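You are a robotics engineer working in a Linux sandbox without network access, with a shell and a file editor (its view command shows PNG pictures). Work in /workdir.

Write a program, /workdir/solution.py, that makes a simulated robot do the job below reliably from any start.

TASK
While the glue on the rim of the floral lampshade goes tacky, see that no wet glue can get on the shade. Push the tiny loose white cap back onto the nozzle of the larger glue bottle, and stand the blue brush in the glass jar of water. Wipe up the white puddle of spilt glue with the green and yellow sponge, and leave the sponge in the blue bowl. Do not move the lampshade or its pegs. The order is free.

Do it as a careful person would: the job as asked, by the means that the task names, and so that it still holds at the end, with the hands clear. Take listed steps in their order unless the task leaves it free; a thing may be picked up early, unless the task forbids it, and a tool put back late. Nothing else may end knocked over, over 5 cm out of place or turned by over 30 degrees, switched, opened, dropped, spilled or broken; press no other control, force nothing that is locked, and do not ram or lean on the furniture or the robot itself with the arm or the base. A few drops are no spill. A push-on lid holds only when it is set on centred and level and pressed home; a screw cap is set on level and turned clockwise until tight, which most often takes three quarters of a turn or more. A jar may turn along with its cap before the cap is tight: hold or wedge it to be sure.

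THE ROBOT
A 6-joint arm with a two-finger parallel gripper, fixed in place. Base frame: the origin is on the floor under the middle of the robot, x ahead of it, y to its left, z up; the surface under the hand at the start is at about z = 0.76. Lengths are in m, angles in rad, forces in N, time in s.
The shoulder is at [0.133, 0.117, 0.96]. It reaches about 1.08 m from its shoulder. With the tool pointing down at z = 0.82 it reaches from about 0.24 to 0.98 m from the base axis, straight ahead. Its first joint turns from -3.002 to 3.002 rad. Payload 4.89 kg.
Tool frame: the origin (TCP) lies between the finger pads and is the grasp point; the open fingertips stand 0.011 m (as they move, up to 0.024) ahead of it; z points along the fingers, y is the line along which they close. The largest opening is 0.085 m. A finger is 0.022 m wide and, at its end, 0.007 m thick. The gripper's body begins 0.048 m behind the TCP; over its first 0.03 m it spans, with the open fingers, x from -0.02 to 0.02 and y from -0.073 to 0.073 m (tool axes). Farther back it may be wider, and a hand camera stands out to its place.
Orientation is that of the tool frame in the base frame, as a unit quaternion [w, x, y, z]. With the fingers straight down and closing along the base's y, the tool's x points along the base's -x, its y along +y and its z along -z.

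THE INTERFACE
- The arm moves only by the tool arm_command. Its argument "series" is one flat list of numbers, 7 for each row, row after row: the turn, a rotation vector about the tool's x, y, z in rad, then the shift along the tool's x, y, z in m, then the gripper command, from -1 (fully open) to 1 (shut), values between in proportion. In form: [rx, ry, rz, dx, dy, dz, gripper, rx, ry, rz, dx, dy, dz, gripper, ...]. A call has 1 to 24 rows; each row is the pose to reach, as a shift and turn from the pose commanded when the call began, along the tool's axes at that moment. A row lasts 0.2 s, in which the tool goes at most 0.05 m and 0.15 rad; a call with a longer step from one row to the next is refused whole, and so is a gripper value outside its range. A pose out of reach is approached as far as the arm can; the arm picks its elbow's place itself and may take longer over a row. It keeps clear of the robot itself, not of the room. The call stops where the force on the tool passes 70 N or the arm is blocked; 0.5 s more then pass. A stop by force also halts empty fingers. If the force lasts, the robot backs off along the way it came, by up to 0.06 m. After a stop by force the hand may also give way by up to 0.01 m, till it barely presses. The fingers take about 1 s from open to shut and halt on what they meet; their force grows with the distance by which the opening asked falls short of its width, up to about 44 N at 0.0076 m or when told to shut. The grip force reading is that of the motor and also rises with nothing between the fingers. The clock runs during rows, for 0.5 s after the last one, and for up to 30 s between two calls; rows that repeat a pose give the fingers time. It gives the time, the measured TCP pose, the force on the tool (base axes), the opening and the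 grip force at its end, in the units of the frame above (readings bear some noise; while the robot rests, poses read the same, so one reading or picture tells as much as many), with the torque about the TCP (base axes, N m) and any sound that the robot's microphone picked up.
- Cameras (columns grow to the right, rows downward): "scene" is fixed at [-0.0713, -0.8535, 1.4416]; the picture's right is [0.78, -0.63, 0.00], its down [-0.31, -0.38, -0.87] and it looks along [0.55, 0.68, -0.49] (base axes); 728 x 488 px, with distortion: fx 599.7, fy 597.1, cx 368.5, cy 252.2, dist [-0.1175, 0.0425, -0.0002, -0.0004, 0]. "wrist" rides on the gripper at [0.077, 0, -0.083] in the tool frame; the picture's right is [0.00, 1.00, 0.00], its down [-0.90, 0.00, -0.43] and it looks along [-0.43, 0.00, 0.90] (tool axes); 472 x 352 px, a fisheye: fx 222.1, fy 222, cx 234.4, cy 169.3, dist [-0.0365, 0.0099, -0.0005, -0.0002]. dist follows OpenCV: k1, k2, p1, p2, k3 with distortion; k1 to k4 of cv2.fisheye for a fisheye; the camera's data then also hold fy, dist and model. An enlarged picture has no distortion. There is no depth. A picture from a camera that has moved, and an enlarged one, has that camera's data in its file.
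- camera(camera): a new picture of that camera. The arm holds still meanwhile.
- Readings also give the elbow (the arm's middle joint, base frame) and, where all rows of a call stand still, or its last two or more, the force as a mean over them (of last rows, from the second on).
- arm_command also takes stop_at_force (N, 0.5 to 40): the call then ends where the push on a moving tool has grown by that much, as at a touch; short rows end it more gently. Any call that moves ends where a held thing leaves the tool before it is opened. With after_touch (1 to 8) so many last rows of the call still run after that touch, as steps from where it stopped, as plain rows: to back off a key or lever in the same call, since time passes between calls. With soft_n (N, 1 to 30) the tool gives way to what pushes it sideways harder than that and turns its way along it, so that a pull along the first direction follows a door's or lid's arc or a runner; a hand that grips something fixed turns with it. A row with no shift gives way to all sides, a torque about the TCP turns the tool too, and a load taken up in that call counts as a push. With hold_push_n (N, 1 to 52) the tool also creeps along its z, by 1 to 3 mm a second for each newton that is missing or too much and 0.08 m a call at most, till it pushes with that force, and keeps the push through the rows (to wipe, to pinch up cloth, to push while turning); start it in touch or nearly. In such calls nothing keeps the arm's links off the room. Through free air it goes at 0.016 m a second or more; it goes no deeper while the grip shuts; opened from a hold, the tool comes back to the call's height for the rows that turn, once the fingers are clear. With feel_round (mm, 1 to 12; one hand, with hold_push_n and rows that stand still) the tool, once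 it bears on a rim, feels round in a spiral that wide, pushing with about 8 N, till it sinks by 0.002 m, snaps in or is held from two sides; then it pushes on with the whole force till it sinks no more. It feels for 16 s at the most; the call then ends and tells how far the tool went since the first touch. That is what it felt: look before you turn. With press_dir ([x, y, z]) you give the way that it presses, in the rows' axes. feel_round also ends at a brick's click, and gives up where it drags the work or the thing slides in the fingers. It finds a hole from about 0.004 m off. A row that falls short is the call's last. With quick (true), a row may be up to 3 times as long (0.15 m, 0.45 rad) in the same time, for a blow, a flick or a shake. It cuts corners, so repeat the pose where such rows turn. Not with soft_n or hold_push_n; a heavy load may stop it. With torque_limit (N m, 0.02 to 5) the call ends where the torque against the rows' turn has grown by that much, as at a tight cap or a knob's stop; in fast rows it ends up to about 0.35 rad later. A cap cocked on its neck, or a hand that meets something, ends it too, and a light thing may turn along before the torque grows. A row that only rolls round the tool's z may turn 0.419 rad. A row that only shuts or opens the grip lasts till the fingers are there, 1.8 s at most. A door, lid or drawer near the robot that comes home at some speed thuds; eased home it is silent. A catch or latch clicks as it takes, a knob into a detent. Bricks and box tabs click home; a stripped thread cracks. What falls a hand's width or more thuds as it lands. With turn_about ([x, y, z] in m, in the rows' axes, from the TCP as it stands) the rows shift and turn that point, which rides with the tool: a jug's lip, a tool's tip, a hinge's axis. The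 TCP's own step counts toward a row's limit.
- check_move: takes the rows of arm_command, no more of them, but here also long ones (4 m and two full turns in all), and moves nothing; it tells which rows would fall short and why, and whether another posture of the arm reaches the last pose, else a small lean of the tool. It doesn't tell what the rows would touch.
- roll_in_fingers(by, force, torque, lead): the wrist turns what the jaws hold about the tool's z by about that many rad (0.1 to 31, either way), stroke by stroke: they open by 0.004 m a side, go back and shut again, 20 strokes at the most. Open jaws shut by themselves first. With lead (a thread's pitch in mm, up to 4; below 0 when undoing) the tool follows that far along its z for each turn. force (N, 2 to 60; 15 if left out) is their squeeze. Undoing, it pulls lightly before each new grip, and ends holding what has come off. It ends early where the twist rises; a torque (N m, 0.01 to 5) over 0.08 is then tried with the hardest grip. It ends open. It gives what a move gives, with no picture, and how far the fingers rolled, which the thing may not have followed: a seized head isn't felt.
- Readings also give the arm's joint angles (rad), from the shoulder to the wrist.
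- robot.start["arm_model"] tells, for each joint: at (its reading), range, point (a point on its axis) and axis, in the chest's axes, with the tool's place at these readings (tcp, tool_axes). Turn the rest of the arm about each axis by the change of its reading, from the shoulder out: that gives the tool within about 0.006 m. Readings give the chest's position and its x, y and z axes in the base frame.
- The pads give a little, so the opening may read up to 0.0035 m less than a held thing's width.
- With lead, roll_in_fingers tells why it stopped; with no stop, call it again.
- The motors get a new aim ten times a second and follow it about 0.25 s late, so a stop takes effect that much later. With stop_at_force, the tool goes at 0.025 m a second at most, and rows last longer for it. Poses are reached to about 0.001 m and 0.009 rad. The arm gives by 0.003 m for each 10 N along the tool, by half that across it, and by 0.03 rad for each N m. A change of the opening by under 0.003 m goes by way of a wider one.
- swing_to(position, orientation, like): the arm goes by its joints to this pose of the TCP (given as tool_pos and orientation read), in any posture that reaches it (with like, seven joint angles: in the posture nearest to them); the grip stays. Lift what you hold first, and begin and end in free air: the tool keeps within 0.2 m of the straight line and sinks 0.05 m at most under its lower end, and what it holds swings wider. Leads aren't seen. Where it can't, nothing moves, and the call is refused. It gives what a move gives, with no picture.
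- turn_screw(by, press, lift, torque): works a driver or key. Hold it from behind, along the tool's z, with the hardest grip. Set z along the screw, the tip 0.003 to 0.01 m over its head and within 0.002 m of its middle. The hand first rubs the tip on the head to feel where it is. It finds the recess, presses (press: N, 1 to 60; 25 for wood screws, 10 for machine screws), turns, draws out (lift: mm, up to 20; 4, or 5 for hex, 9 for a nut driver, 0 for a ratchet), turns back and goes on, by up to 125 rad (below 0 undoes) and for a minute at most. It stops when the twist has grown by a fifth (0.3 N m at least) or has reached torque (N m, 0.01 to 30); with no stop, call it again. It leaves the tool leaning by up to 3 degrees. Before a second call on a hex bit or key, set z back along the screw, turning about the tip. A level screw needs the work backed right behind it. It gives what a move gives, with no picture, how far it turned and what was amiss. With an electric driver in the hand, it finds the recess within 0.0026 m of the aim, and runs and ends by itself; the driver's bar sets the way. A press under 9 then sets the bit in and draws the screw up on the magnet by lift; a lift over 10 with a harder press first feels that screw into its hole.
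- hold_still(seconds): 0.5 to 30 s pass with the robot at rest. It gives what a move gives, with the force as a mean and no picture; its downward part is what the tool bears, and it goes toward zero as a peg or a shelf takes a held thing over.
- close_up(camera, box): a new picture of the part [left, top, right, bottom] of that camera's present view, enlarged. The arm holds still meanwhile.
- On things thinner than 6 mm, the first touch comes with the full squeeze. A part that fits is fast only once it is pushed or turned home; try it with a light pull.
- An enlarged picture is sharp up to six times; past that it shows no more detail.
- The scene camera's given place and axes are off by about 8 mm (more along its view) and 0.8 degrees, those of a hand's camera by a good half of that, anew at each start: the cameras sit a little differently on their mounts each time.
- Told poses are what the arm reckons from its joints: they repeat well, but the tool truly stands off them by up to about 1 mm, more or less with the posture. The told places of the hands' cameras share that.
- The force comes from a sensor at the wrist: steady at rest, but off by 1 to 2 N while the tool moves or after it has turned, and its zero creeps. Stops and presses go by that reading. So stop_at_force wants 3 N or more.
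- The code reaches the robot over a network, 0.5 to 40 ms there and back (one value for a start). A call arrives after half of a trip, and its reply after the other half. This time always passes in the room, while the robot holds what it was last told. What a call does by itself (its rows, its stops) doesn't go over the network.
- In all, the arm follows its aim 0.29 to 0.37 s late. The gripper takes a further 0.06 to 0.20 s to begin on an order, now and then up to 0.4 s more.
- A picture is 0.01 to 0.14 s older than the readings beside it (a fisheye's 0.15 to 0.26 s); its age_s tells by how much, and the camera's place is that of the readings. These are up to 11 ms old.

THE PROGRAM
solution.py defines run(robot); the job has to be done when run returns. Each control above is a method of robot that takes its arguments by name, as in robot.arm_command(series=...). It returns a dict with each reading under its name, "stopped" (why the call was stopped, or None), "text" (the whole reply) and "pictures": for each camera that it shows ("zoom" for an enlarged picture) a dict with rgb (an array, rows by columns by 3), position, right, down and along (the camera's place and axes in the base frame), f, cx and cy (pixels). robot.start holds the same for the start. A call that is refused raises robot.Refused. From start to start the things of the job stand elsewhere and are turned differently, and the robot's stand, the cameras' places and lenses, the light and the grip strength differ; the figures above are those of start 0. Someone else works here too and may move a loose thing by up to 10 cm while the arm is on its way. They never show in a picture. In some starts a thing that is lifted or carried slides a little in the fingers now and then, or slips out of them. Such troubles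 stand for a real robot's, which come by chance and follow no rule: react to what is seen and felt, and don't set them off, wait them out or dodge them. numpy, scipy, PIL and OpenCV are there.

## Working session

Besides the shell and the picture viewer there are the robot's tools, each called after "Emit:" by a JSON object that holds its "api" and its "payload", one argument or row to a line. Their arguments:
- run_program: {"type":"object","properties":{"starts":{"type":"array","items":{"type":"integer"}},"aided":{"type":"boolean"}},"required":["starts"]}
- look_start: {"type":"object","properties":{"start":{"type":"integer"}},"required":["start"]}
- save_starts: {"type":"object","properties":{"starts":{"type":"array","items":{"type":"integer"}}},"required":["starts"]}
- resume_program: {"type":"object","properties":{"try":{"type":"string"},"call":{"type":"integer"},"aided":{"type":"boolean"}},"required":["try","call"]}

Start 0 reads:
t: 0.0
tool_pos: [0.5689, -0.1587, 1.0829]
orientation: [0.0, 0.0, 1.0, 0.0]
contact_force: [0.0, 0.0, 0.0]
wrist_torque: [0.0, 0.0, 0.0]
grip_width: 0.0853
gripper_force: 0.2
joint angles: [-0.557, 0.068, 0.0, 1.655, 1.721, 1.571, -0.557]
elbow: [0.0882, -0.0089, 1.3837]
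chest position: [-0.0001, 0.0001, 0.9598]
chest axes: [[1.0, -0.0002, 0.0], [0.0002, 1.0, 0.0], [0.0, 0.0, 1.0]]
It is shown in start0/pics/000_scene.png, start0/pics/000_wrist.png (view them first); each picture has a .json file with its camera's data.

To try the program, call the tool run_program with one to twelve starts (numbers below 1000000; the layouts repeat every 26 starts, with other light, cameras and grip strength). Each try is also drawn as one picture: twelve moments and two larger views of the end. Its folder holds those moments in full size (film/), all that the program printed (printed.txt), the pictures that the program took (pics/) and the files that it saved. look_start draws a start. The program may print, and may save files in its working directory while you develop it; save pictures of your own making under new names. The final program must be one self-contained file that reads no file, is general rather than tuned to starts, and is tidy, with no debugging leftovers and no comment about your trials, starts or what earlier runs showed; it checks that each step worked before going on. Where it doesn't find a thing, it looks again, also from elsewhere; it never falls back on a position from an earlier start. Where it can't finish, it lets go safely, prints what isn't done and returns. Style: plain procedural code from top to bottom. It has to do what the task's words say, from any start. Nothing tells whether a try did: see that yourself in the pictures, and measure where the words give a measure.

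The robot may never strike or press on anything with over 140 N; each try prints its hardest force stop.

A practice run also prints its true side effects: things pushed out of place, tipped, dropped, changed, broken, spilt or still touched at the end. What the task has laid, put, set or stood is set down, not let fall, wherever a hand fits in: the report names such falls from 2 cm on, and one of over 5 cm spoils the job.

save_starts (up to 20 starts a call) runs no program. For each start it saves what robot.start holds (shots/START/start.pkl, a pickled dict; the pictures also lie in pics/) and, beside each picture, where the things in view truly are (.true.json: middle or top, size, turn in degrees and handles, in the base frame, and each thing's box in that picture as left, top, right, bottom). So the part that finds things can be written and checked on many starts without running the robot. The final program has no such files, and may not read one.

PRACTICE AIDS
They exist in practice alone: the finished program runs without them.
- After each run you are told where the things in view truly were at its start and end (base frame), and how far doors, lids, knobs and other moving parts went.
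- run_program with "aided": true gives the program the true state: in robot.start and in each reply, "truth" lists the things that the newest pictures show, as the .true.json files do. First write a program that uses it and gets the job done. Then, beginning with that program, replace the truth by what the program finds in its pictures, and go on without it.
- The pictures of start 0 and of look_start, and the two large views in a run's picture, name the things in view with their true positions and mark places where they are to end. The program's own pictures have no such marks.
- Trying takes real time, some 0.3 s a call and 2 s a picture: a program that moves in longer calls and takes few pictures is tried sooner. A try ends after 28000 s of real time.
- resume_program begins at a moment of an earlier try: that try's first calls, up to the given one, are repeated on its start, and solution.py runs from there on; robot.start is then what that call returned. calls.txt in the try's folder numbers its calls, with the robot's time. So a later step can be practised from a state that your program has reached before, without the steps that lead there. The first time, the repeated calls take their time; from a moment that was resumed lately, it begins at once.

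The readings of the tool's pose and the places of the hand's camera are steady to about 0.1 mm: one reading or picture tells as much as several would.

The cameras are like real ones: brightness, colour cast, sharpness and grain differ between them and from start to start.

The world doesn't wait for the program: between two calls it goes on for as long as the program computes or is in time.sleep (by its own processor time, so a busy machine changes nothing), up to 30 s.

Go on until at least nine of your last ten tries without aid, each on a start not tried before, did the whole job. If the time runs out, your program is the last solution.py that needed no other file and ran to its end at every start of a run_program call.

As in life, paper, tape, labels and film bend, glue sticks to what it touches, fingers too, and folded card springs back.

```bash
cd /workdir; ls -laR . | head -50; cat start0/pics/*.json; nproc; free -g; python3 -c "import cv2, scipy, numpy; print(cv2.__version__, scipy.__version__, numpy.__version__)"; pip list 2>/dev/null
```

```text
.:
total 16
drwxr-xr-x  4 agent agent 4096 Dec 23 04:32 .
drwxr-xr-x 22 root  root  4096 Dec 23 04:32 ..
drwxr-xr-x  2 agent agent 4096 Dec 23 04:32 pics
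drwxr-xr-x  3 agent agent 4096 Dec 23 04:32 start0

./pics:
total 8
drwxr-xr-x 2 agent agent 4096 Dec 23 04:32 .
drwxr-xr-x 4 agent agent 4096 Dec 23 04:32 ..

./start0:
total 12
drwxr-xr-x 3 agent agent 4096 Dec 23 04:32 .
drwxr-xr-x 4 agent agent 4096 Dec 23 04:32 ..
drwxr-xr-x 2 agent agent 4096 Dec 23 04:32 pics

./start0/pics:
total 864
drwxr-xr-x 2 agent agent   4096 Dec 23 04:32 .
drwxr-xr-x 3 agent agent   4096 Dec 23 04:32 ..
-rw-r--r-- 1 agent agent    279 Jan  1  1970 000_scene.json
-rw-r--r-- 1 agent agent 567320 Jan  1  1970 000_scene.png
-rw-r--r-- 1 agent agent    271 Jan  1  1970 000_wrist.json
-rw-r--r-- 1 agent agent 296370 Jan  1  1970 000_wrist.png
{"position": [-0.0713, -0.8535, 1.4416], "right": [0.7783, -0.6278, 0.0], "down": [-0.3099, -0.3841, -0.8697], "along": [0.546, 0.6769, -0.4936], "f": 599.7, "cx": 368.5, "cy": 252.2, "fy": 597.1, "dist": [-0.1175, 0.0425, -0.0002, -0.0004, 0], "model": "radial", "age_s": 0.088}{"position": [0.4925, -0.1591, 1.1654], "right": [0.0, 1.0, 0.0003], "down": [0.9027, -0.0001, 0.4304], "along": [0.4304, 0.0003, -0.9027], "f": 222.1, "cx": 234.4, "cy": 169.3, "fy": 222.0, "dist": [-0.0365, 0.0099, -0.0005, -0.0002], "model": "fisheye", "age_s": 0.181}2
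               total        used        free      shared  buff/cache   available
Mem:               3           0           3           0           0           3
Swap:              0           0           0
4.12.0 1.16.1 2.3.5
```

View /workdir/start0/pics/000_scene.png

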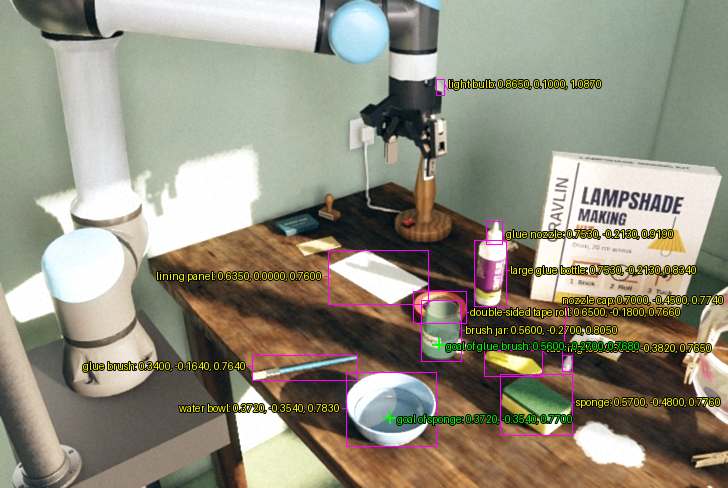

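View /workdir/start0/pics/000_wrist.png

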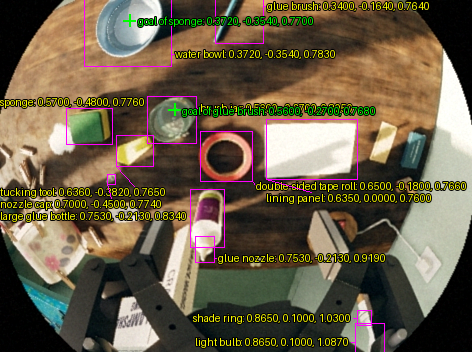

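Emit:
{"api": "save_starts", "payload": {
  "starts": [0,1,2,3,4,5,6,7,8,9,10,11,12]
}}

```text
shots/0: start.pkl, pics/000_scene.true.json, pics/000_wrist.true.json
shots/1: start.pkl, pics/000_scene.true.json, pics/000_wrist.true.json
shots/2: start.pkl, pics/000_scene.true.json, pics/000_wrist.true.json
shots/3: start.pkl, pics/000_scene.true.json, pics/000_wrist.true.json
shots/4: start.pkl, pics/000_scene.true.json, pics/000_wrist.true.json
shots/5: start.pkl, pics/000_scene.true.json, pics/000_wrist.true.json
shots/6: start.pkl, pics/000_scene.true.json, pics/000_wrist.true.json
shots/7: start.pkl, pics/000_scene.true.json, pics/000_wrist.true.json
shots/8: start.pkl, pics/000_scene.true.json, pics/000_wrist.true.json
shots/9: start.pkl, pics/000_scene.true.json, pics/000_wrist.true.json
shots/10: start.pkl, pics/000_scene.true.json, pics/000_wrist.true.json
shots/11: start.pkl, pics/000_scene.true.json, pics/000_wrist.true.json
shots/12: start.pkl, pics/000_scene.true.json, pics/000_wrist.true.json
```

```bash
cd /workdir; ls shots/0/pics; cat shots/0/pics/000_scene.true.json; echo; cat shots/0/pics/000_wrist.true.json; python3 -c "
import pickle
d=pickle.load(open('shots/0/start.pkl','rb'))
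for k,v in d.items():
    if k=='pictures':
        for c,p in v.items(): print(c,{a:(b if a!='rgb' else b.shape) for a,b in p.items()})
    else: print(k,repr(v))
"
```

```text
000_scene.json
000_scene.png
000_scene.true.json
000_wrist.json
000_wrist.png
000_wrist.true.json
{"time_s": 0.0, "things": [{"name": "glue nozzle", "centre": [0.753, -0.213, 0.919], "size": [0.028, 0.03, 0.043], "yaw": -1.0, "tilt": 0, "foot_top_z": [0.898, 0.941], "box": [486, 221, 502, 244]}, {"name": "glue brush", "centre": [0.34, -0.164, 0.764], "size": [0.185, 0.014, 0.008], "yaw": 158.0, "tilt": 0, "foot_top_z": [0.759, 0.769], "box": [252, 355, 357, 380]}, {"name": "brush jar", "centre": [0.56, -0.27, 0.805], "size": [0.066, 0.066, 0.09], "yaw": -90.0, "tilt": 0, "foot_top_z": [0.76, 0.85], "box": [421, 300, 461, 361]}, {"name": "sponge", "centre": [0.57, -0.48, 0.776], "corners": [[0.6, -0.525, 0.763], [0.6, -0.435, 0.763], [0.54, -0.435, 0.763], [0.54, -0.525, 0.789]], "top_z": 0.792, "box": [500, 374, 572, 435]}, {"name": "water bowl", "centre": [0.372, -0.354, 0.783], "size": [0.136, 0.133, 0.046], "yaw": -10.0, "tilt": 0, "foot_top_z": [0.76, 0.806], "box": [346, 372, 436, 446]}, {"name": "large glue bottle", "centre": [0.753, -0.213, 0.834], "size": [0.052, 0.052, 0.149], "yaw": -1.0, "tilt": 0, "foot_top_z": [0.76, 0.909], "box": [474, 240, 506, 306]}, {"name": "double-sided tape roll", "centre": [0.65, -0.18, 0.766], "size": [0.102, 0.102, 0.012], "yaw": -90.0, "tilt": 0, "foot_top_z": [0.76, 0.772], "box": [413, 291, 466, 323]}, {"name": "lining panel", "centre": [0.635, 0.0, 0.76], "size": [0.2, 0.115, 0.001], "yaw": -86.0, "tilt": 0, "foot_top_z": [0.76, 0.761], "box": [328, 250, 428, 304]}, {"name": "tucking tool", "centre": [0.636, -0.382, 0.765], "size": [0.103, 0.047, 0.011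], "yaw": -65.0, "tilt": 0, "foot_top_z": [0.76, 0.771], "box": [484, 350, 542, 376]}, {"name": "light bulb", "centre": [0.865, 0.1, 1.087], "size": [0.056, 0.056, 0.103], "yaw": -90.0, "tilt": 0, "foot_top_z": [1.035, 1.139], "box": [436, 79, 444, 95]}, {"name": "shade ring", "centre": [0.865, 0.1, 1.03], "size": [0.042, 0.042, 0.011], "yaw": -90.0, "tilt": 0, "foot_top_z": [1.025, 1.036]}, {"name": "nozzle cap", "centre": [0.7, -0.45, 0.774], "size": [0.015, 0.015, 0.029], "yaw": -90.0, "tilt": 0, "foot_top_z": [0.76, 0.789], "box": [562, 355, 572, 371]}]}
{"time_s": 0.0, "things": [{"name": "glue nozzle", "centre": [0.753, -0.213, 0.919], "size": [0.028, 0.03, 0.043], "yaw": -1.0, "tilt": 0, "foot_top_z": [0.898, 0.941], "box": [195, 236, 214, 262]}, {"name": "glue brush", "centre": [0.34, -0.164, 0.764], "size": [0.185, 0.014, 0.008], "yaw": 158.0, "tilt": 0, "foot_top_z": [0.759, 0.769], "box": [215, -37, 263, 43]}, {"name": "brush jar", "centre": [0.56, -0.27, 0.805], "size": [0.066, 0.066, 0.09], "yaw": -90.0, "tilt": 0, "foot_top_z": [0.76, 0.85], "box": [147, 96, 196, 143]}, {"name": "sponge", "centre": [0.57, -0.48, 0.776], "corners": [[0.6, -0.525, 0.763], [0.6, -0.435, 0.763], [0.54, -0.435, 0.763], [0.54, -0.525, 0.789]], "top_z": 0.792, "box": [66, 108, 112, 144]}, {"name": "water bowl", "centre": [0.372, -0.354, 0.783], "size": [0.136, 0.133, 0.046], "yaw": -10.0, "tilt": 0, "foot_top_z": [0.76, 0.806], "box": [84, -20, 171, 66]}, {"name": "large glue bottle", "centre": [0.753, -0.213, 0.834], "size": [0.052, 0.052, 0.149], "yaw": -1.0, "tilt": 0, "foot_top_z": [0.76, 0.909], "box": [190, 189, 224, 247]}, {"name": "double-sided tape roll", "centre": [0.65, -0.18, 0.766], "size": [0.102, 0.102, 0.012], "yaw": -90.0, "tilt": 0, "foot_top_z": [0.76, 0.772], "box":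 [200, 131, 252, 181]}, {"name": "lining panel", "centre": [0.635, 0.0, 0.76], "size": [0.2, 0.115, 0.001], "yaw": -86.0, "tilt": 0, "foot_top_z": [0.76, 0.761], "box": [266, 119, 357, 179]}, {"name": "tucking tool", "centre": [0.636, -0.382, 0.765], "size": [0.103, 0.047, 0.011], "yaw": -65.0, "tilt": 0, "foot_top_z": [0.76, 0.771], "box": [116, 135, 153, 166]}, {"name": "light bulb", "centre": [0.865, 0.1, 1.087], "size": [0.056, 0.056, 0.103], "yaw": -90.0, "tilt": 0, "foot_top_z": [1.035, 1.139], "box": [355, 323, 384, 360]}, {"name": "shade ring", "centre": [0.865, 0.1, 1.03], "size": [0.042, 0.042, 0.011], "yaw": -90.0, "tilt": 0, "foot_top_z": [1.025, 1.036], "box": [357, 310, 371, 325]}, {"name": "nozzle cap", "centre": [0.7, -0.45, 0.774], "size": [0.015, 0.015, 0.029], "yaw": -90.0, "tilt": 0, "foot_top_z": [0.76, 0.789], "box": [107, 174, 115, 184]}]}stopped None
text 't: 0.0\ntool_pos: [0.5689, -0.1587, 1.0829]\norientation: [0.0, 0.0, 1.0, 0.0]\ncontact_force: [0.0, 0.0, 0.0]\nwrist_torque: [0.0, 0.0, 0.0]\ngrip_width: 0.0853\ngripper_force: 0.2\njoint angles: [-0.557, 0.068, 0.0, 1.655, 1.721, 1.571, -0.557]\nelbow: [0.0882, -0.0089, 1.3837]\nchest position: [-0.0001, 0.0001, 0.9598]\nchest axes: [[1.0, -0.0002, 0.0], [0.0002, 1.0, 0.0], [0.0, 0.0, 1.0]]'
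t 0.0
tool_pos [0.5689, -0.1587, 1.0829]
orientation [0.0, 0.0, 1.0, 0.0]
contact_force [0.0, 0.0, 0.0]
wrist_torque [0.0, 0.0, 0.0]
grip_width 0.0853
gripper_force 0.2
joint angles [-0.557, 0.068, 0.0, 1.655, 1.721, 1.571, -0.557]
elbow [0.0882, -0.0089, 1.3837]
chest position [-0.0001, 0.0001, 0.9598]
chest axes [[1.0, -0.0002, 0.0], [0.0002, 1.0, 0.0], [0.0, 0.0, 1.0]]
scene {'position': array([-0.0713, -0.8535,  1.4416]), 'right': array([ 0.7783, -0.6278,  0.    ]), 'down': array([-0.3099, -0.3841, -0.8697]), 'along': array([ 0.546 ,  0.6769, -0.4936]), 'f': 599.7, 'cx': 368.5, 'cy': 252.2, 'fy': 597.1, 'dist': array([-0.1175,  0.0425, -0.0002, -0.0004,  0.    ]), 'model': 'radial', 'age_s': 0.088, 'rgb': (488, 728, 3)}
wrist {'position': array([ 0.4925, -0.1591,  1.1654]), 'right': array([0.e+00, 1.e+00, 3.e-04]), 'down': array([ 9.027e-01, -1.000e-04,  4.304e-01]), 'along': array([ 4.304e-01,  3.000e-04, -9.027e-01]), 'f': 222.1, 'cx': 234.4, 'cy': 169.3, 'fy': 222.0, 'dist': array([-0.0365,  0.0099, -0.0005, -0.0002]), 'model': 'fisheye', 'age_s': 0.181, 'rgb': (352, 472, 3)}
arm_model {'at': [-0.55624, 0.06737, 0.0, 1.65475, 1.72142, 1.5708, -0.55659], 'range': [[-2.96706, 2.96706], [-1.65806, 1.95477], [0.0, 0.0], [0.03491, 2.86234], [-1.15192, 4.76475], [-2.96706, 2.96706], [-3.05433, 3.05433]], 'point': [[0.06, 0.0, 0.0], [0.1329, 0.1172, 0.0], [0.1329, 0.1172, 0.0], [0.088, -0.0091, 0.424], [0.4171, -0.2138, 0.365], [0.4841, -0.1059, 0.365], [0.569, -0.1587, 0.265]], 'axis': [[0.0, 0.0, 1.0], [0.528, 0.8492, 0.0], [0.0, 0.0, 0.0], [0.528, 0.8492, 0.0], [-0.528, -0.8492, 0.0], [-0.8492, 0.528, 0.0005], [-0.0005, 0.0002, -1.0]], 'slides': [False, False, False, False, False, False, False], 'tcp': [0.5689, -0.1587, 0.1229], 'tool_axes': [[-1.0, -0.0002, 0.0005],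 [-0.0002, 1.0, 0.0002], [-0.0005, 0.0002, -1.0]]}
```

Emit:
{"api": "save_starts", "payload": {
  "starts": [13,14,15,16,17,18,19,20,21,22,23,24,25]
}}

```text
shots/13: start.pkl, pics/000_scene.true.json, pics/000_wrist.true.json
shots/14: start.pkl, pics/000_scene.true.json, pics/000_wrist.true.json
shots/15: start.pkl, pics/000_scene.true.json, pics/000_wrist.true.json
shots/16: start.pkl, pics/000_scene.true.json, pics/000_wrist.true.json
shots/17: start.pkl, pics/000_scene.true.json, pics/000_wrist.true.json
shots/18: start.pkl, pics/000_scene.true.json, pics/000_wrist.true.json
shots/19: start.pkl, pics/000_scene.true.json, pics/000_wrist.true.json
shots/20: start.pkl, pics/000_scene.true.json, pics/000_wrist.true.json
shots/21: start.pkl, pics/000_scene.true.json, pics/000_wrist.true.json
shots/22: start.pkl, pics/000_scene.true.json, pics/000_wrist.true.json
shots/23: start.pkl, pics/000_scene.true.json, pics/000_wrist.true.json
shots/24: start.pkl, pics/000_scene.true.json, pics/000_wrist.true.json
shots/25: start.pkl, pics/000_scene.true.json, pics/000_wrist.true.json
```

```bash
cd /workdir; mkdir -p dev; cat > dev/sheet.py <<'E'
import pickle, cv2, numpy as np, json
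for name,rng in (('a',range(0,9)),('b',range(9,18)),('c',range(18,26))):
    ims=[]
    for s in rng:
        d=pickle.load(open(f'shots/{s}/start.pkl','rb'))
        im=d['pictures']['scene']['rgb'][:,:,::-1].copy()
        im=cv2.resize(im,(660,442),interpolation=cv2.INTER_AREA)
        cv2.putText(im,str(s),(10,30),0,1,(0,0,255),2)
        ims.append(im)
    while len(ims)<9: ims.append(np.zeros_like(ims[0]))
    cv2.imwrite(f'dev/sheet_{name}.png',np.vstack([np.hstack(ims[i:i+3]) for i in (0,3,6)]))
for s in range(26):
    d=pickle.load(open(f'shots/{s}/start.pkl','rb'))
    th={}
    for c in ('scene','wrist'):
        for t in json.load(open(f'shots/{s}/pics/000_{c}.true.json'))['things']: th[t['name']]=t
    print(s,d['tool_pos'],d['orientation'],d['pictures']['scene']['position'],d['pictures']['scene']['rgb'].shape,d['pictures']['wrist']['rgb'].shape, d['chest position'])
    for n in ('glue nozzle','large glue bottle','nozzle cap','glue brush','brush jar','sponge','water bowl'):
        t=th.get(n)
        print('    ',n,{k:v for k,v in t.items() if k in('centre','size','yaw','tilt','foot_top_z','top_z')} if t else None)
    print('    ',[n for n in th if n not in ('glue nozzle','large glue bottle','nozzle cap','glue brush','brush jar','sponge','water bowl')])
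E
python3 dev/sheet.py > dev/layouts.txt; head -110 dev/layouts.txt
```

```text
0 [0.5689, -0.1587, 1.0829] [0.0, 0.0, 1.0, 0.0] [-0.0713 -0.8535  1.4416] (488, 728, 3) (352, 472, 3) [-0.0001, 0.0001, 0.9598]
     glue nozzle {'centre': [0.753, -0.213, 0.919], 'size': [0.028, 0.03, 0.043], 'yaw': -1.0, 'tilt': 0, 'foot_top_z': [0.898, 0.941]}
     large glue bottle {'centre': [0.753, -0.213, 0.834], 'size': [0.052, 0.052, 0.149], 'yaw': -1.0, 'tilt': 0, 'foot_top_z': [0.76, 0.909]}
     nozzle cap {'centre': [0.7, -0.45, 0.774], 'size': [0.015, 0.015, 0.029], 'yaw': -90.0, 'tilt': 0, 'foot_top_z': [0.76, 0.789]}
     glue brush {'centre': [0.34, -0.164, 0.764], 'size': [0.185, 0.014, 0.008], 'yaw': 158.0, 'tilt': 0, 'foot_top_z': [0.759, 0.769]}
     brush jar {'centre': [0.56, -0.27, 0.805], 'size': [0.066, 0.066, 0.09], 'yaw': -90.0, 'tilt': 0, 'foot_top_z': [0.76, 0.85]}
     sponge {'centre': [0.57, -0.48, 0.776], 'top_z': 0.792}
     water bowl {'centre': [0.372, -0.354, 0.783], 'size': [0.136, 0.133, 0.046], 'yaw': -10.0, 'tilt': 0, 'foot_top_z': [0.76, 0.806]}
     ['double-sided tape roll', 'lining panel', 'tucking tool', 'light bulb', 'shade ring']
1 [0.569, -0.2545, 1.1219] [0.0, 0.0, 1.0, -0.001] [0.9835 0.0272 1.6739] (488, 728, 3) (352, 472, 3) [0.0, -0.0001, 0.9599]
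     glue nozzle {'centre': [0.851, -0.166, 0.919], 'size': [0.028, 0.03, 0.043], 'yaw': -106.0, 'tilt': 0, 'foot_top_z': [0.898, 0.941]}
     large glue bottle {'centre': [0.851, -0.166, 0.834], 'size': [0.052, 0.052, 0.149], 'yaw': -106.0, 'tilt': 0, 'foot_top_z': [0.76, 0.909]}
     nozzle cap {'centre': [0.7, -0.45, 0.774], 'size': [0.015, 0.015, 0.029], 'yaw': -90.0, 'tilt': 0, 'foot_top_z': [0.76, 0.789]}
     glue brush {'centre': [0.323, -0.152, 0.764], 'size': [0.185, 0.014, 0.008], 'yaw': 49.0, 'tilt': 0, 'foot_top_z': [0.759, 0.769]}
     brush jar {'centre': [0.729, -0.282, 0.805], 'size': [0.066, 0.066, 0.09], 'yaw': -92.0, 'tilt': 0, 'foot_top_z': [0.76, 0.85]}
     sponge {'centre': [0.57, -0.48, 0.776], 'top_z': 0.792}
     water bowl {'centre': [0.415, -0.51, 0.783], 'size': [0.136, 0.133, 0.046], 'yaw': -75.0, 'tilt': 0, 'foot_top_z': [0.76, 0.806]}
     ['double-sided tape roll', 'tucking tool', 'kit box lid', 'lampshade kit box', 'lining panel']
2 [0.4995, -0.2374, 1.1053] [-0.001, 0.0, 1.0, -0.001] [ 0.9239 -0.9658  1.5465] (488, 728, 3) (352, 472, 3) [0.0001, 0.0001, 0.9598]
     glue nozzle {'centre': [0.773, -0.401, 0.919], 'size': [0.028, 0.03, 0.043], 'yaw': -167.0, 'tilt': 0, 'foot_top_z': [0.898, 0.941]}
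     large glue bottle {'centre': [0.773, -0.401, 0.834], 'size': [0.052, 0.052, 0.149], 'yaw': -167.0, 'tilt': 0, 'foot_top_z': [0.76, 0.909]}
     nozzle cap None
     glue brush {'centre': [0.44, -0.155, 0.764], 'size': [0.185, 0.014, 0.008], 'yaw': 5.0, 'tilt': 0, 'foot_top_z': [0.759, 0.769]}
     brush jar {'centre': [0.587, -0.31, 0.805], 'size': [0.066, 0.066, 0.09], 'yaw': 124.0, 'tilt': 0, 'foot_top_z': [0.76, 0.85]}
     sponge {'centre': [0.62, -0.53, 0.776], 'top_z': 0.792}
     water bowl {'centre': [0.436, -0.693, 0.783], 'size': [0.136, 0.133, 0.046], 'yaw': 19.0, 'tilt': 0, 'foot_top_z': [0.76, 0.806]}
     ['double-sided tape roll', 'tucking tool', 'lining panel']
3 [0.4478, -0.1264, 1.0896] [-0.001, 0.001, 1.0, 0.0] [ 0.6419 -1.066   1.5838] (488, 728, 3) (352, 472, 3) [0.0, 0.0, 0.9601]
     glue nozzle {'centre': [0.789, -0.344, 0.919], 'size': [0.028, 0.03, 0.043], 'yaw': 1.0, 'tilt': 0, 'foot_top_z': [0.898, 0.941]}
     large glue bottle None
     nozzle cap None
     glue brush {'centre': [0.307, -0.224, 0.764], 'size': [0.185, 0.014, 0.008], 'yaw': -83.0, 'tilt': 0, 'foot_top_z': [0.759, 0.769]}
     brush jar {'centre': [0.536, -0.279, 0.805], 'size': [0.066, 0.066, 0.09], 'yaw': 154.0, 'tilt': 0, 'foot_top_z': [0.76, 0.85]}
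     sponge {'centre': [0.57, -0.48, 0.776], 'top_z': 0.792}
     water bowl {'centre': [0.39, -0.634, 0.783], 'size': [0.136, 0.133, 0.046], 'yaw': 124.0, 'tilt': 0, 'foot_top_z': [0.76, 0.806]}
     ['double-sided tape roll', 'lining panel', 'tucking tool']
4 [0.5587, -0.0457, 1.0727] [0.0, 0.0, 1.0, 0.0] [ 0.0215 -0.8791  1.6759] (488, 728, 3) (352, 472, 3) [0.0001, 0.0001, 0.9601]
     glue nozzle {'centre': [0.747, -0.562, 0.919], 'size': [0.028, 0.03, 0.043], 'yaw': 96.0, 'tilt': 0, 'foot_top_z': [0.898, 0.941]}
     large glue bottle None
     nozzle cap None
     glue brush {'centre': [0.487, -0.179, 0.764], 'size': [0.185, 0.014, 0.008], 'yaw': 105.0, 'tilt': 0, 'foot_top_z': [0.759, 0.769]}
     brush jar {'centre': [0.535, -0.331, 0.805], 'size': [0.066, 0.066, 0.09], 'yaw': 70.0, 'tilt': 0, 'foot_top_z': [0.76, 0.85]}
     sponge {'centre': [0.57, -0.53, 0.776], 'top_z': 0.792}
     water bowl {'centre': [0.45, -0.837, 0.783], 'size': [0.136, 0.133, 0.046], 'yaw': -20.0, 'tilt': 0, 'foot_top_z': [0.76, 0.806]}
     ['lining panel', 'light bulb', 'shade ring', 'swing tag', 'double-sided tape roll', 'lamp switch', 'wooden lamp base', 'ink pad lid', 'ink pad', 'rubber stamp']
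5 [0.5047, -0.1466, 1.0913] [0.0, 0.0, 1.0, 0.0] [1.0596 0.2622 1.41  ] (488, 728, 3) (352, 472, 3) [-0.0001, -0.0, 0.9598]
     glue nozzle {'centre': [0.888, -0.113, 0.919], 'size': [0.028, 0.03, 0.043], 'yaw': -172.0, 'tilt': 0, 'foot_top_z': [0.898, 0.941]}
     large glue bottle None
     nozzle cap None
     glue brush {'centre': [0.408, -0.289, 0.764], 'size': [0.185, 0.014, 0.008], 'yaw': -71.0, 'tilt': 0, 'foot_top_z': [0.759, 0.769]}
     brush jar {'centre': [0.589, -0.207, 0.805], 'size': [0.066, 0.066, 0.09], 'yaw': -39.0, 'tilt': 0, 'foot_top_z': [0.76, 0.85]}
     sponge {'centre': [0.62, -0.43, 0.776], 'top_z': 0.792}
     water bowl {'centre': [0.487, -0.593, 0.783], 'size': [0.136, 0.133, 0.046], 'yaw': 58.0, 'tilt': 0, 'foot_top_z': [0.76, 0.806]}
     ['double-sided tape roll', 'tucking tool', 'lining panel']
6 [0.0915, -0.5204, 1.1224] [0.001, 0.0, 1.0, -0.001] [ 1.175  -0.6124  1.4253] (488, 728, 3) (352, 472, 3) [-0.0001, 0.0, 0.9599]
     glue nozzle {'centre': [0.817, -0.227, 0.919], 'size': [0.028, 0.03, 0.043], 'yaw': 90.0, 'tilt': 0, 'foot_top_z': [0.898, 0.941]}
     large glue bottle None
     nozzle cap None
     glue brush {'centre': [0.359, -0.258, 0.764], 'size': [0.185, 0.014, 0.008], 'yaw': 82.0, 'tilt': 0, 'foot_top_z': [0.759, 0.769]}
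     brush jar {'centre': [0.492, -0.26, 0.805], 'size': [0.066, 0.066, 0.09], 'yaw': -99.0, 'tilt': 0, 'foot_top_z': [0.76, 0.85]}
     sponge {'centre': [0.52, -0.53, 0.776], 'top_z': 0.792}
     water bowl {'centre': [0.357, -0.536, 0.783], 'size': [0.136, 0.133, 0.046], 'yaw': 115.0, 'tilt': 0, 'foot_top_z': [0.76, 0.806]}
     []
7 [0.1895, -0.5337, 1.1405] [0.0, 0.001, 1.0, 0.0] [ 0.9893 -0.8585  1.5225] (488, 728, 3) (352, 472, 3) [0.0001, 0.0, 0.96]
     glue nozzle {'centre': [0.771, -0.368, 0.919], 'size': [0.028, 0.03, 0.043], 'yaw': 69.0, 'tilt': 0, 'foot_top_z': [0.898, 0.941]}
     large glue bottle None
     nozzle cap None
     glue brush {'centre': [0.32, -0.294, 0.764], 'size': [0.185, 0.014, 0.008], 'yaw': 34.0, 'tilt': 0, 'foot_top_z': [0.759, 0.769]}
     brush jar {'centre': [0.545, -0.22, 0.805], 'size': [0.066, 0.066, 0.09], 'yaw': -94.0, 'tilt': 0, 'foot_top_z': [0.76, 0.85]}
     sponge {'centre': [0.57, -0.48, 0.776], 'top_z': 0.792}
     water bowl {'centre': [0.375, -0.625, 0.783], 'size': [0.136, 0.133, 0.046], 'yaw': 78.0, 'tilt': 0, 'foot_top_z': [0.76, 0.806]}
     []
8 [0.3115, -0.4414, 1.1683] [0.0, 0.0, 1.0, 0.0] [ 1.2863 -0.5137  1.4354] (488, 728, 3) (352, 472, 3) [0.0001, 0.0002, 0.96]
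     glue nozzle {'centre': [0.913, -0.19, 0.919], 'size': [0.028, 0.03, 0.043], 'yaw': 113.0, 'tilt': 0, 'foot_top_z': [0.898, 0.941]}
     large glue bottle None
     nozzle cap None
     glue brush {'centre': [0.442, -0.173, 0.764], 'size': [0.185, 0.014, 0.008], 'yaw': -97.0, 'tilt': 0, 'foot_top_z': [0.759, 0.769]}
     brush jar {'centre': [0.599, -0.235, 0.805], 'size': [0.066, 0.066, 0.09], 'yaw': -2.0, 'tilt': 0, 'foot_top_z': [0.76, 0.85]}
     sponge {'centre': [0.62, -0.48, 0.776], 'top_z': 0.792}
     water bowl {'centre': [0.407, -0.462, 0.783], 'size': [0.136, 0.133, 0.046], 'yaw': -171.0, 'tilt': 0, 'foot_top_z': [0.76, 0.806]}
     []
9 [0.3416, -0.4445, 1.1727] [0.0, 0.0, 1.0, 0.0] [0.628  0.0901 1.6654] (488, 728, 3) (352, 472, 3) [0.0, -0.0002, 0.9599]
     glue nozzle {'centre': [0.755, -0.223, 0.919], 'size': [0.028, 0.03, 0.043], 'yaw': -150.0, 'tilt': 0, 'foot_top_z': [0.898, 0.941]}
     large glue bottle None
     nozzle cap None
     glue brush {'centre': [0.301, -0.412, 0.764], 'size': [0.185, 0.014, 0.008], 'yaw': 125.0, 'tilt': 0, 'foot_top_z': [0.759, 0.769]}
     brush jar {'centre': [0.56, -0.27, 0.805], 'size': [0.066, 0.066, 0.09], 'yaw': -90.0, 'tilt': 0, 'foot_top_z': [0.76, 0.85]}
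     sponge {'centre': [0.57, -0.48, 0.776], 'top_z': 0.792}
     water bowl {'centre': [0.355, -0.607, 0.783], 'size': [0.136, 0.133, 0.046], 'yaw': -114.0, 'tilt': 0, 'foot_top_z': [0.76, 0.806]}
     []
10 [0.2712, -0.5338, 1.1105] [0.0, 0.0, 1.0, 0.0] [0.8027 0.0762 1.691 ] (488, 728, 3) (352, 472, 3) [-0.0, -0.0, 0.9602]
     glue nozzle {'centre': [0.699, -0.55, 0.919], 'size': [0.028, 0.03, 0.043], 'yaw': 90.0, 'tilt': 0, 'foot_top_z': [0.898, 0.941]}
     large glue bottle None
     nozzle cap None
     glue brush {'centre': [0.357, -0.174, 0.764], 'size': [0.185, 0.014, 0.008], 'yaw': 176.0, 'tilt': 0, 'foot_top_z': [0.759, 0.769]}
     brush jar {'centre': [0.546, -0.283, 0.805], 'size': [0.066, 0.066, 0.09], 'yaw': -101.0, 'tilt': 0, 'foot_top_z': [0.76, 0.85]}
     sponge {'centre': [0.57, -0.53, 0.776], 'top_z': 0.792}
     water bowl {'centre': [0.344, -0.764, 0.783], 'size': [0.136, 0.133, 0.046], 'yaw': 41.0, 'tilt': 0, 'foot_top_z': [0.76, 0.806]}
     []
11 [0.3365, -0.4757, 1.0729] [0.0, 0.0, 1.0, 0.0] [ 0.6681 -0.044   1.6372] (488, 728, 3) (352, 472, 3) [0.0001, -0.0001, 0.9598]
     glue nozzle {'centre': [0.674, -0.331, 0.919], 'size': [0.028, 0.03, 0.043], 'yaw': 95.0, 'tilt': 0, 'foot_top_z': [0.898, 0.941]}
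     large glue bottle {'centre': [0.674, -0.331, 0.834], 'size': [0.052, 0.052, 0.149], 'yaw': 95.0, 'tilt': 0, 'foot_top_z': [0.76, 0.909]}
     nozzle cap None
     glue brush {'centre': [0.288, -0.423, 0.764], 'size': [0.185, 0.014, 0.008], 'yaw': -96.0, 'tilt': 0, 'foot_top_z': [0.759, 0.769]}
     brush jar {'centre': [0.56, -0.32, 0.805], 'size': [0.066, 0.066, 0.09], 'yaw': -90.0, 'tilt': 0, 'foot_top_z': [0.76, 0.85]}
     sponge {'centre': [0.538, -0.551, 0.776], 'top_z': 0.792}
     water bowl {'centre': [0.441, -0.771, 0.783], 'size': [0.136, 0.133, 0.046], 'yaw': 136.0, 'tilt': 0, 'foot_top_z': [0.76, 0.806]}
     ['tucking tool']
12 [0.3033, -0.4037, 1.1666] [0.0, 0.0, 1.0, 0.0] [ 0.9037 -0.2984  1.678 ] (488, 728, 3) (352, 472, 3) [0.0002, 0.0, 0.9599]
     glue nozzle {'centre': [0.759, -0.31, 0.919], 'size': [0.028, 0.03, 0.043], 'yaw': -130.0, 'tilt': 0, 'foot_top_z': [0.898, 0.941]}
```

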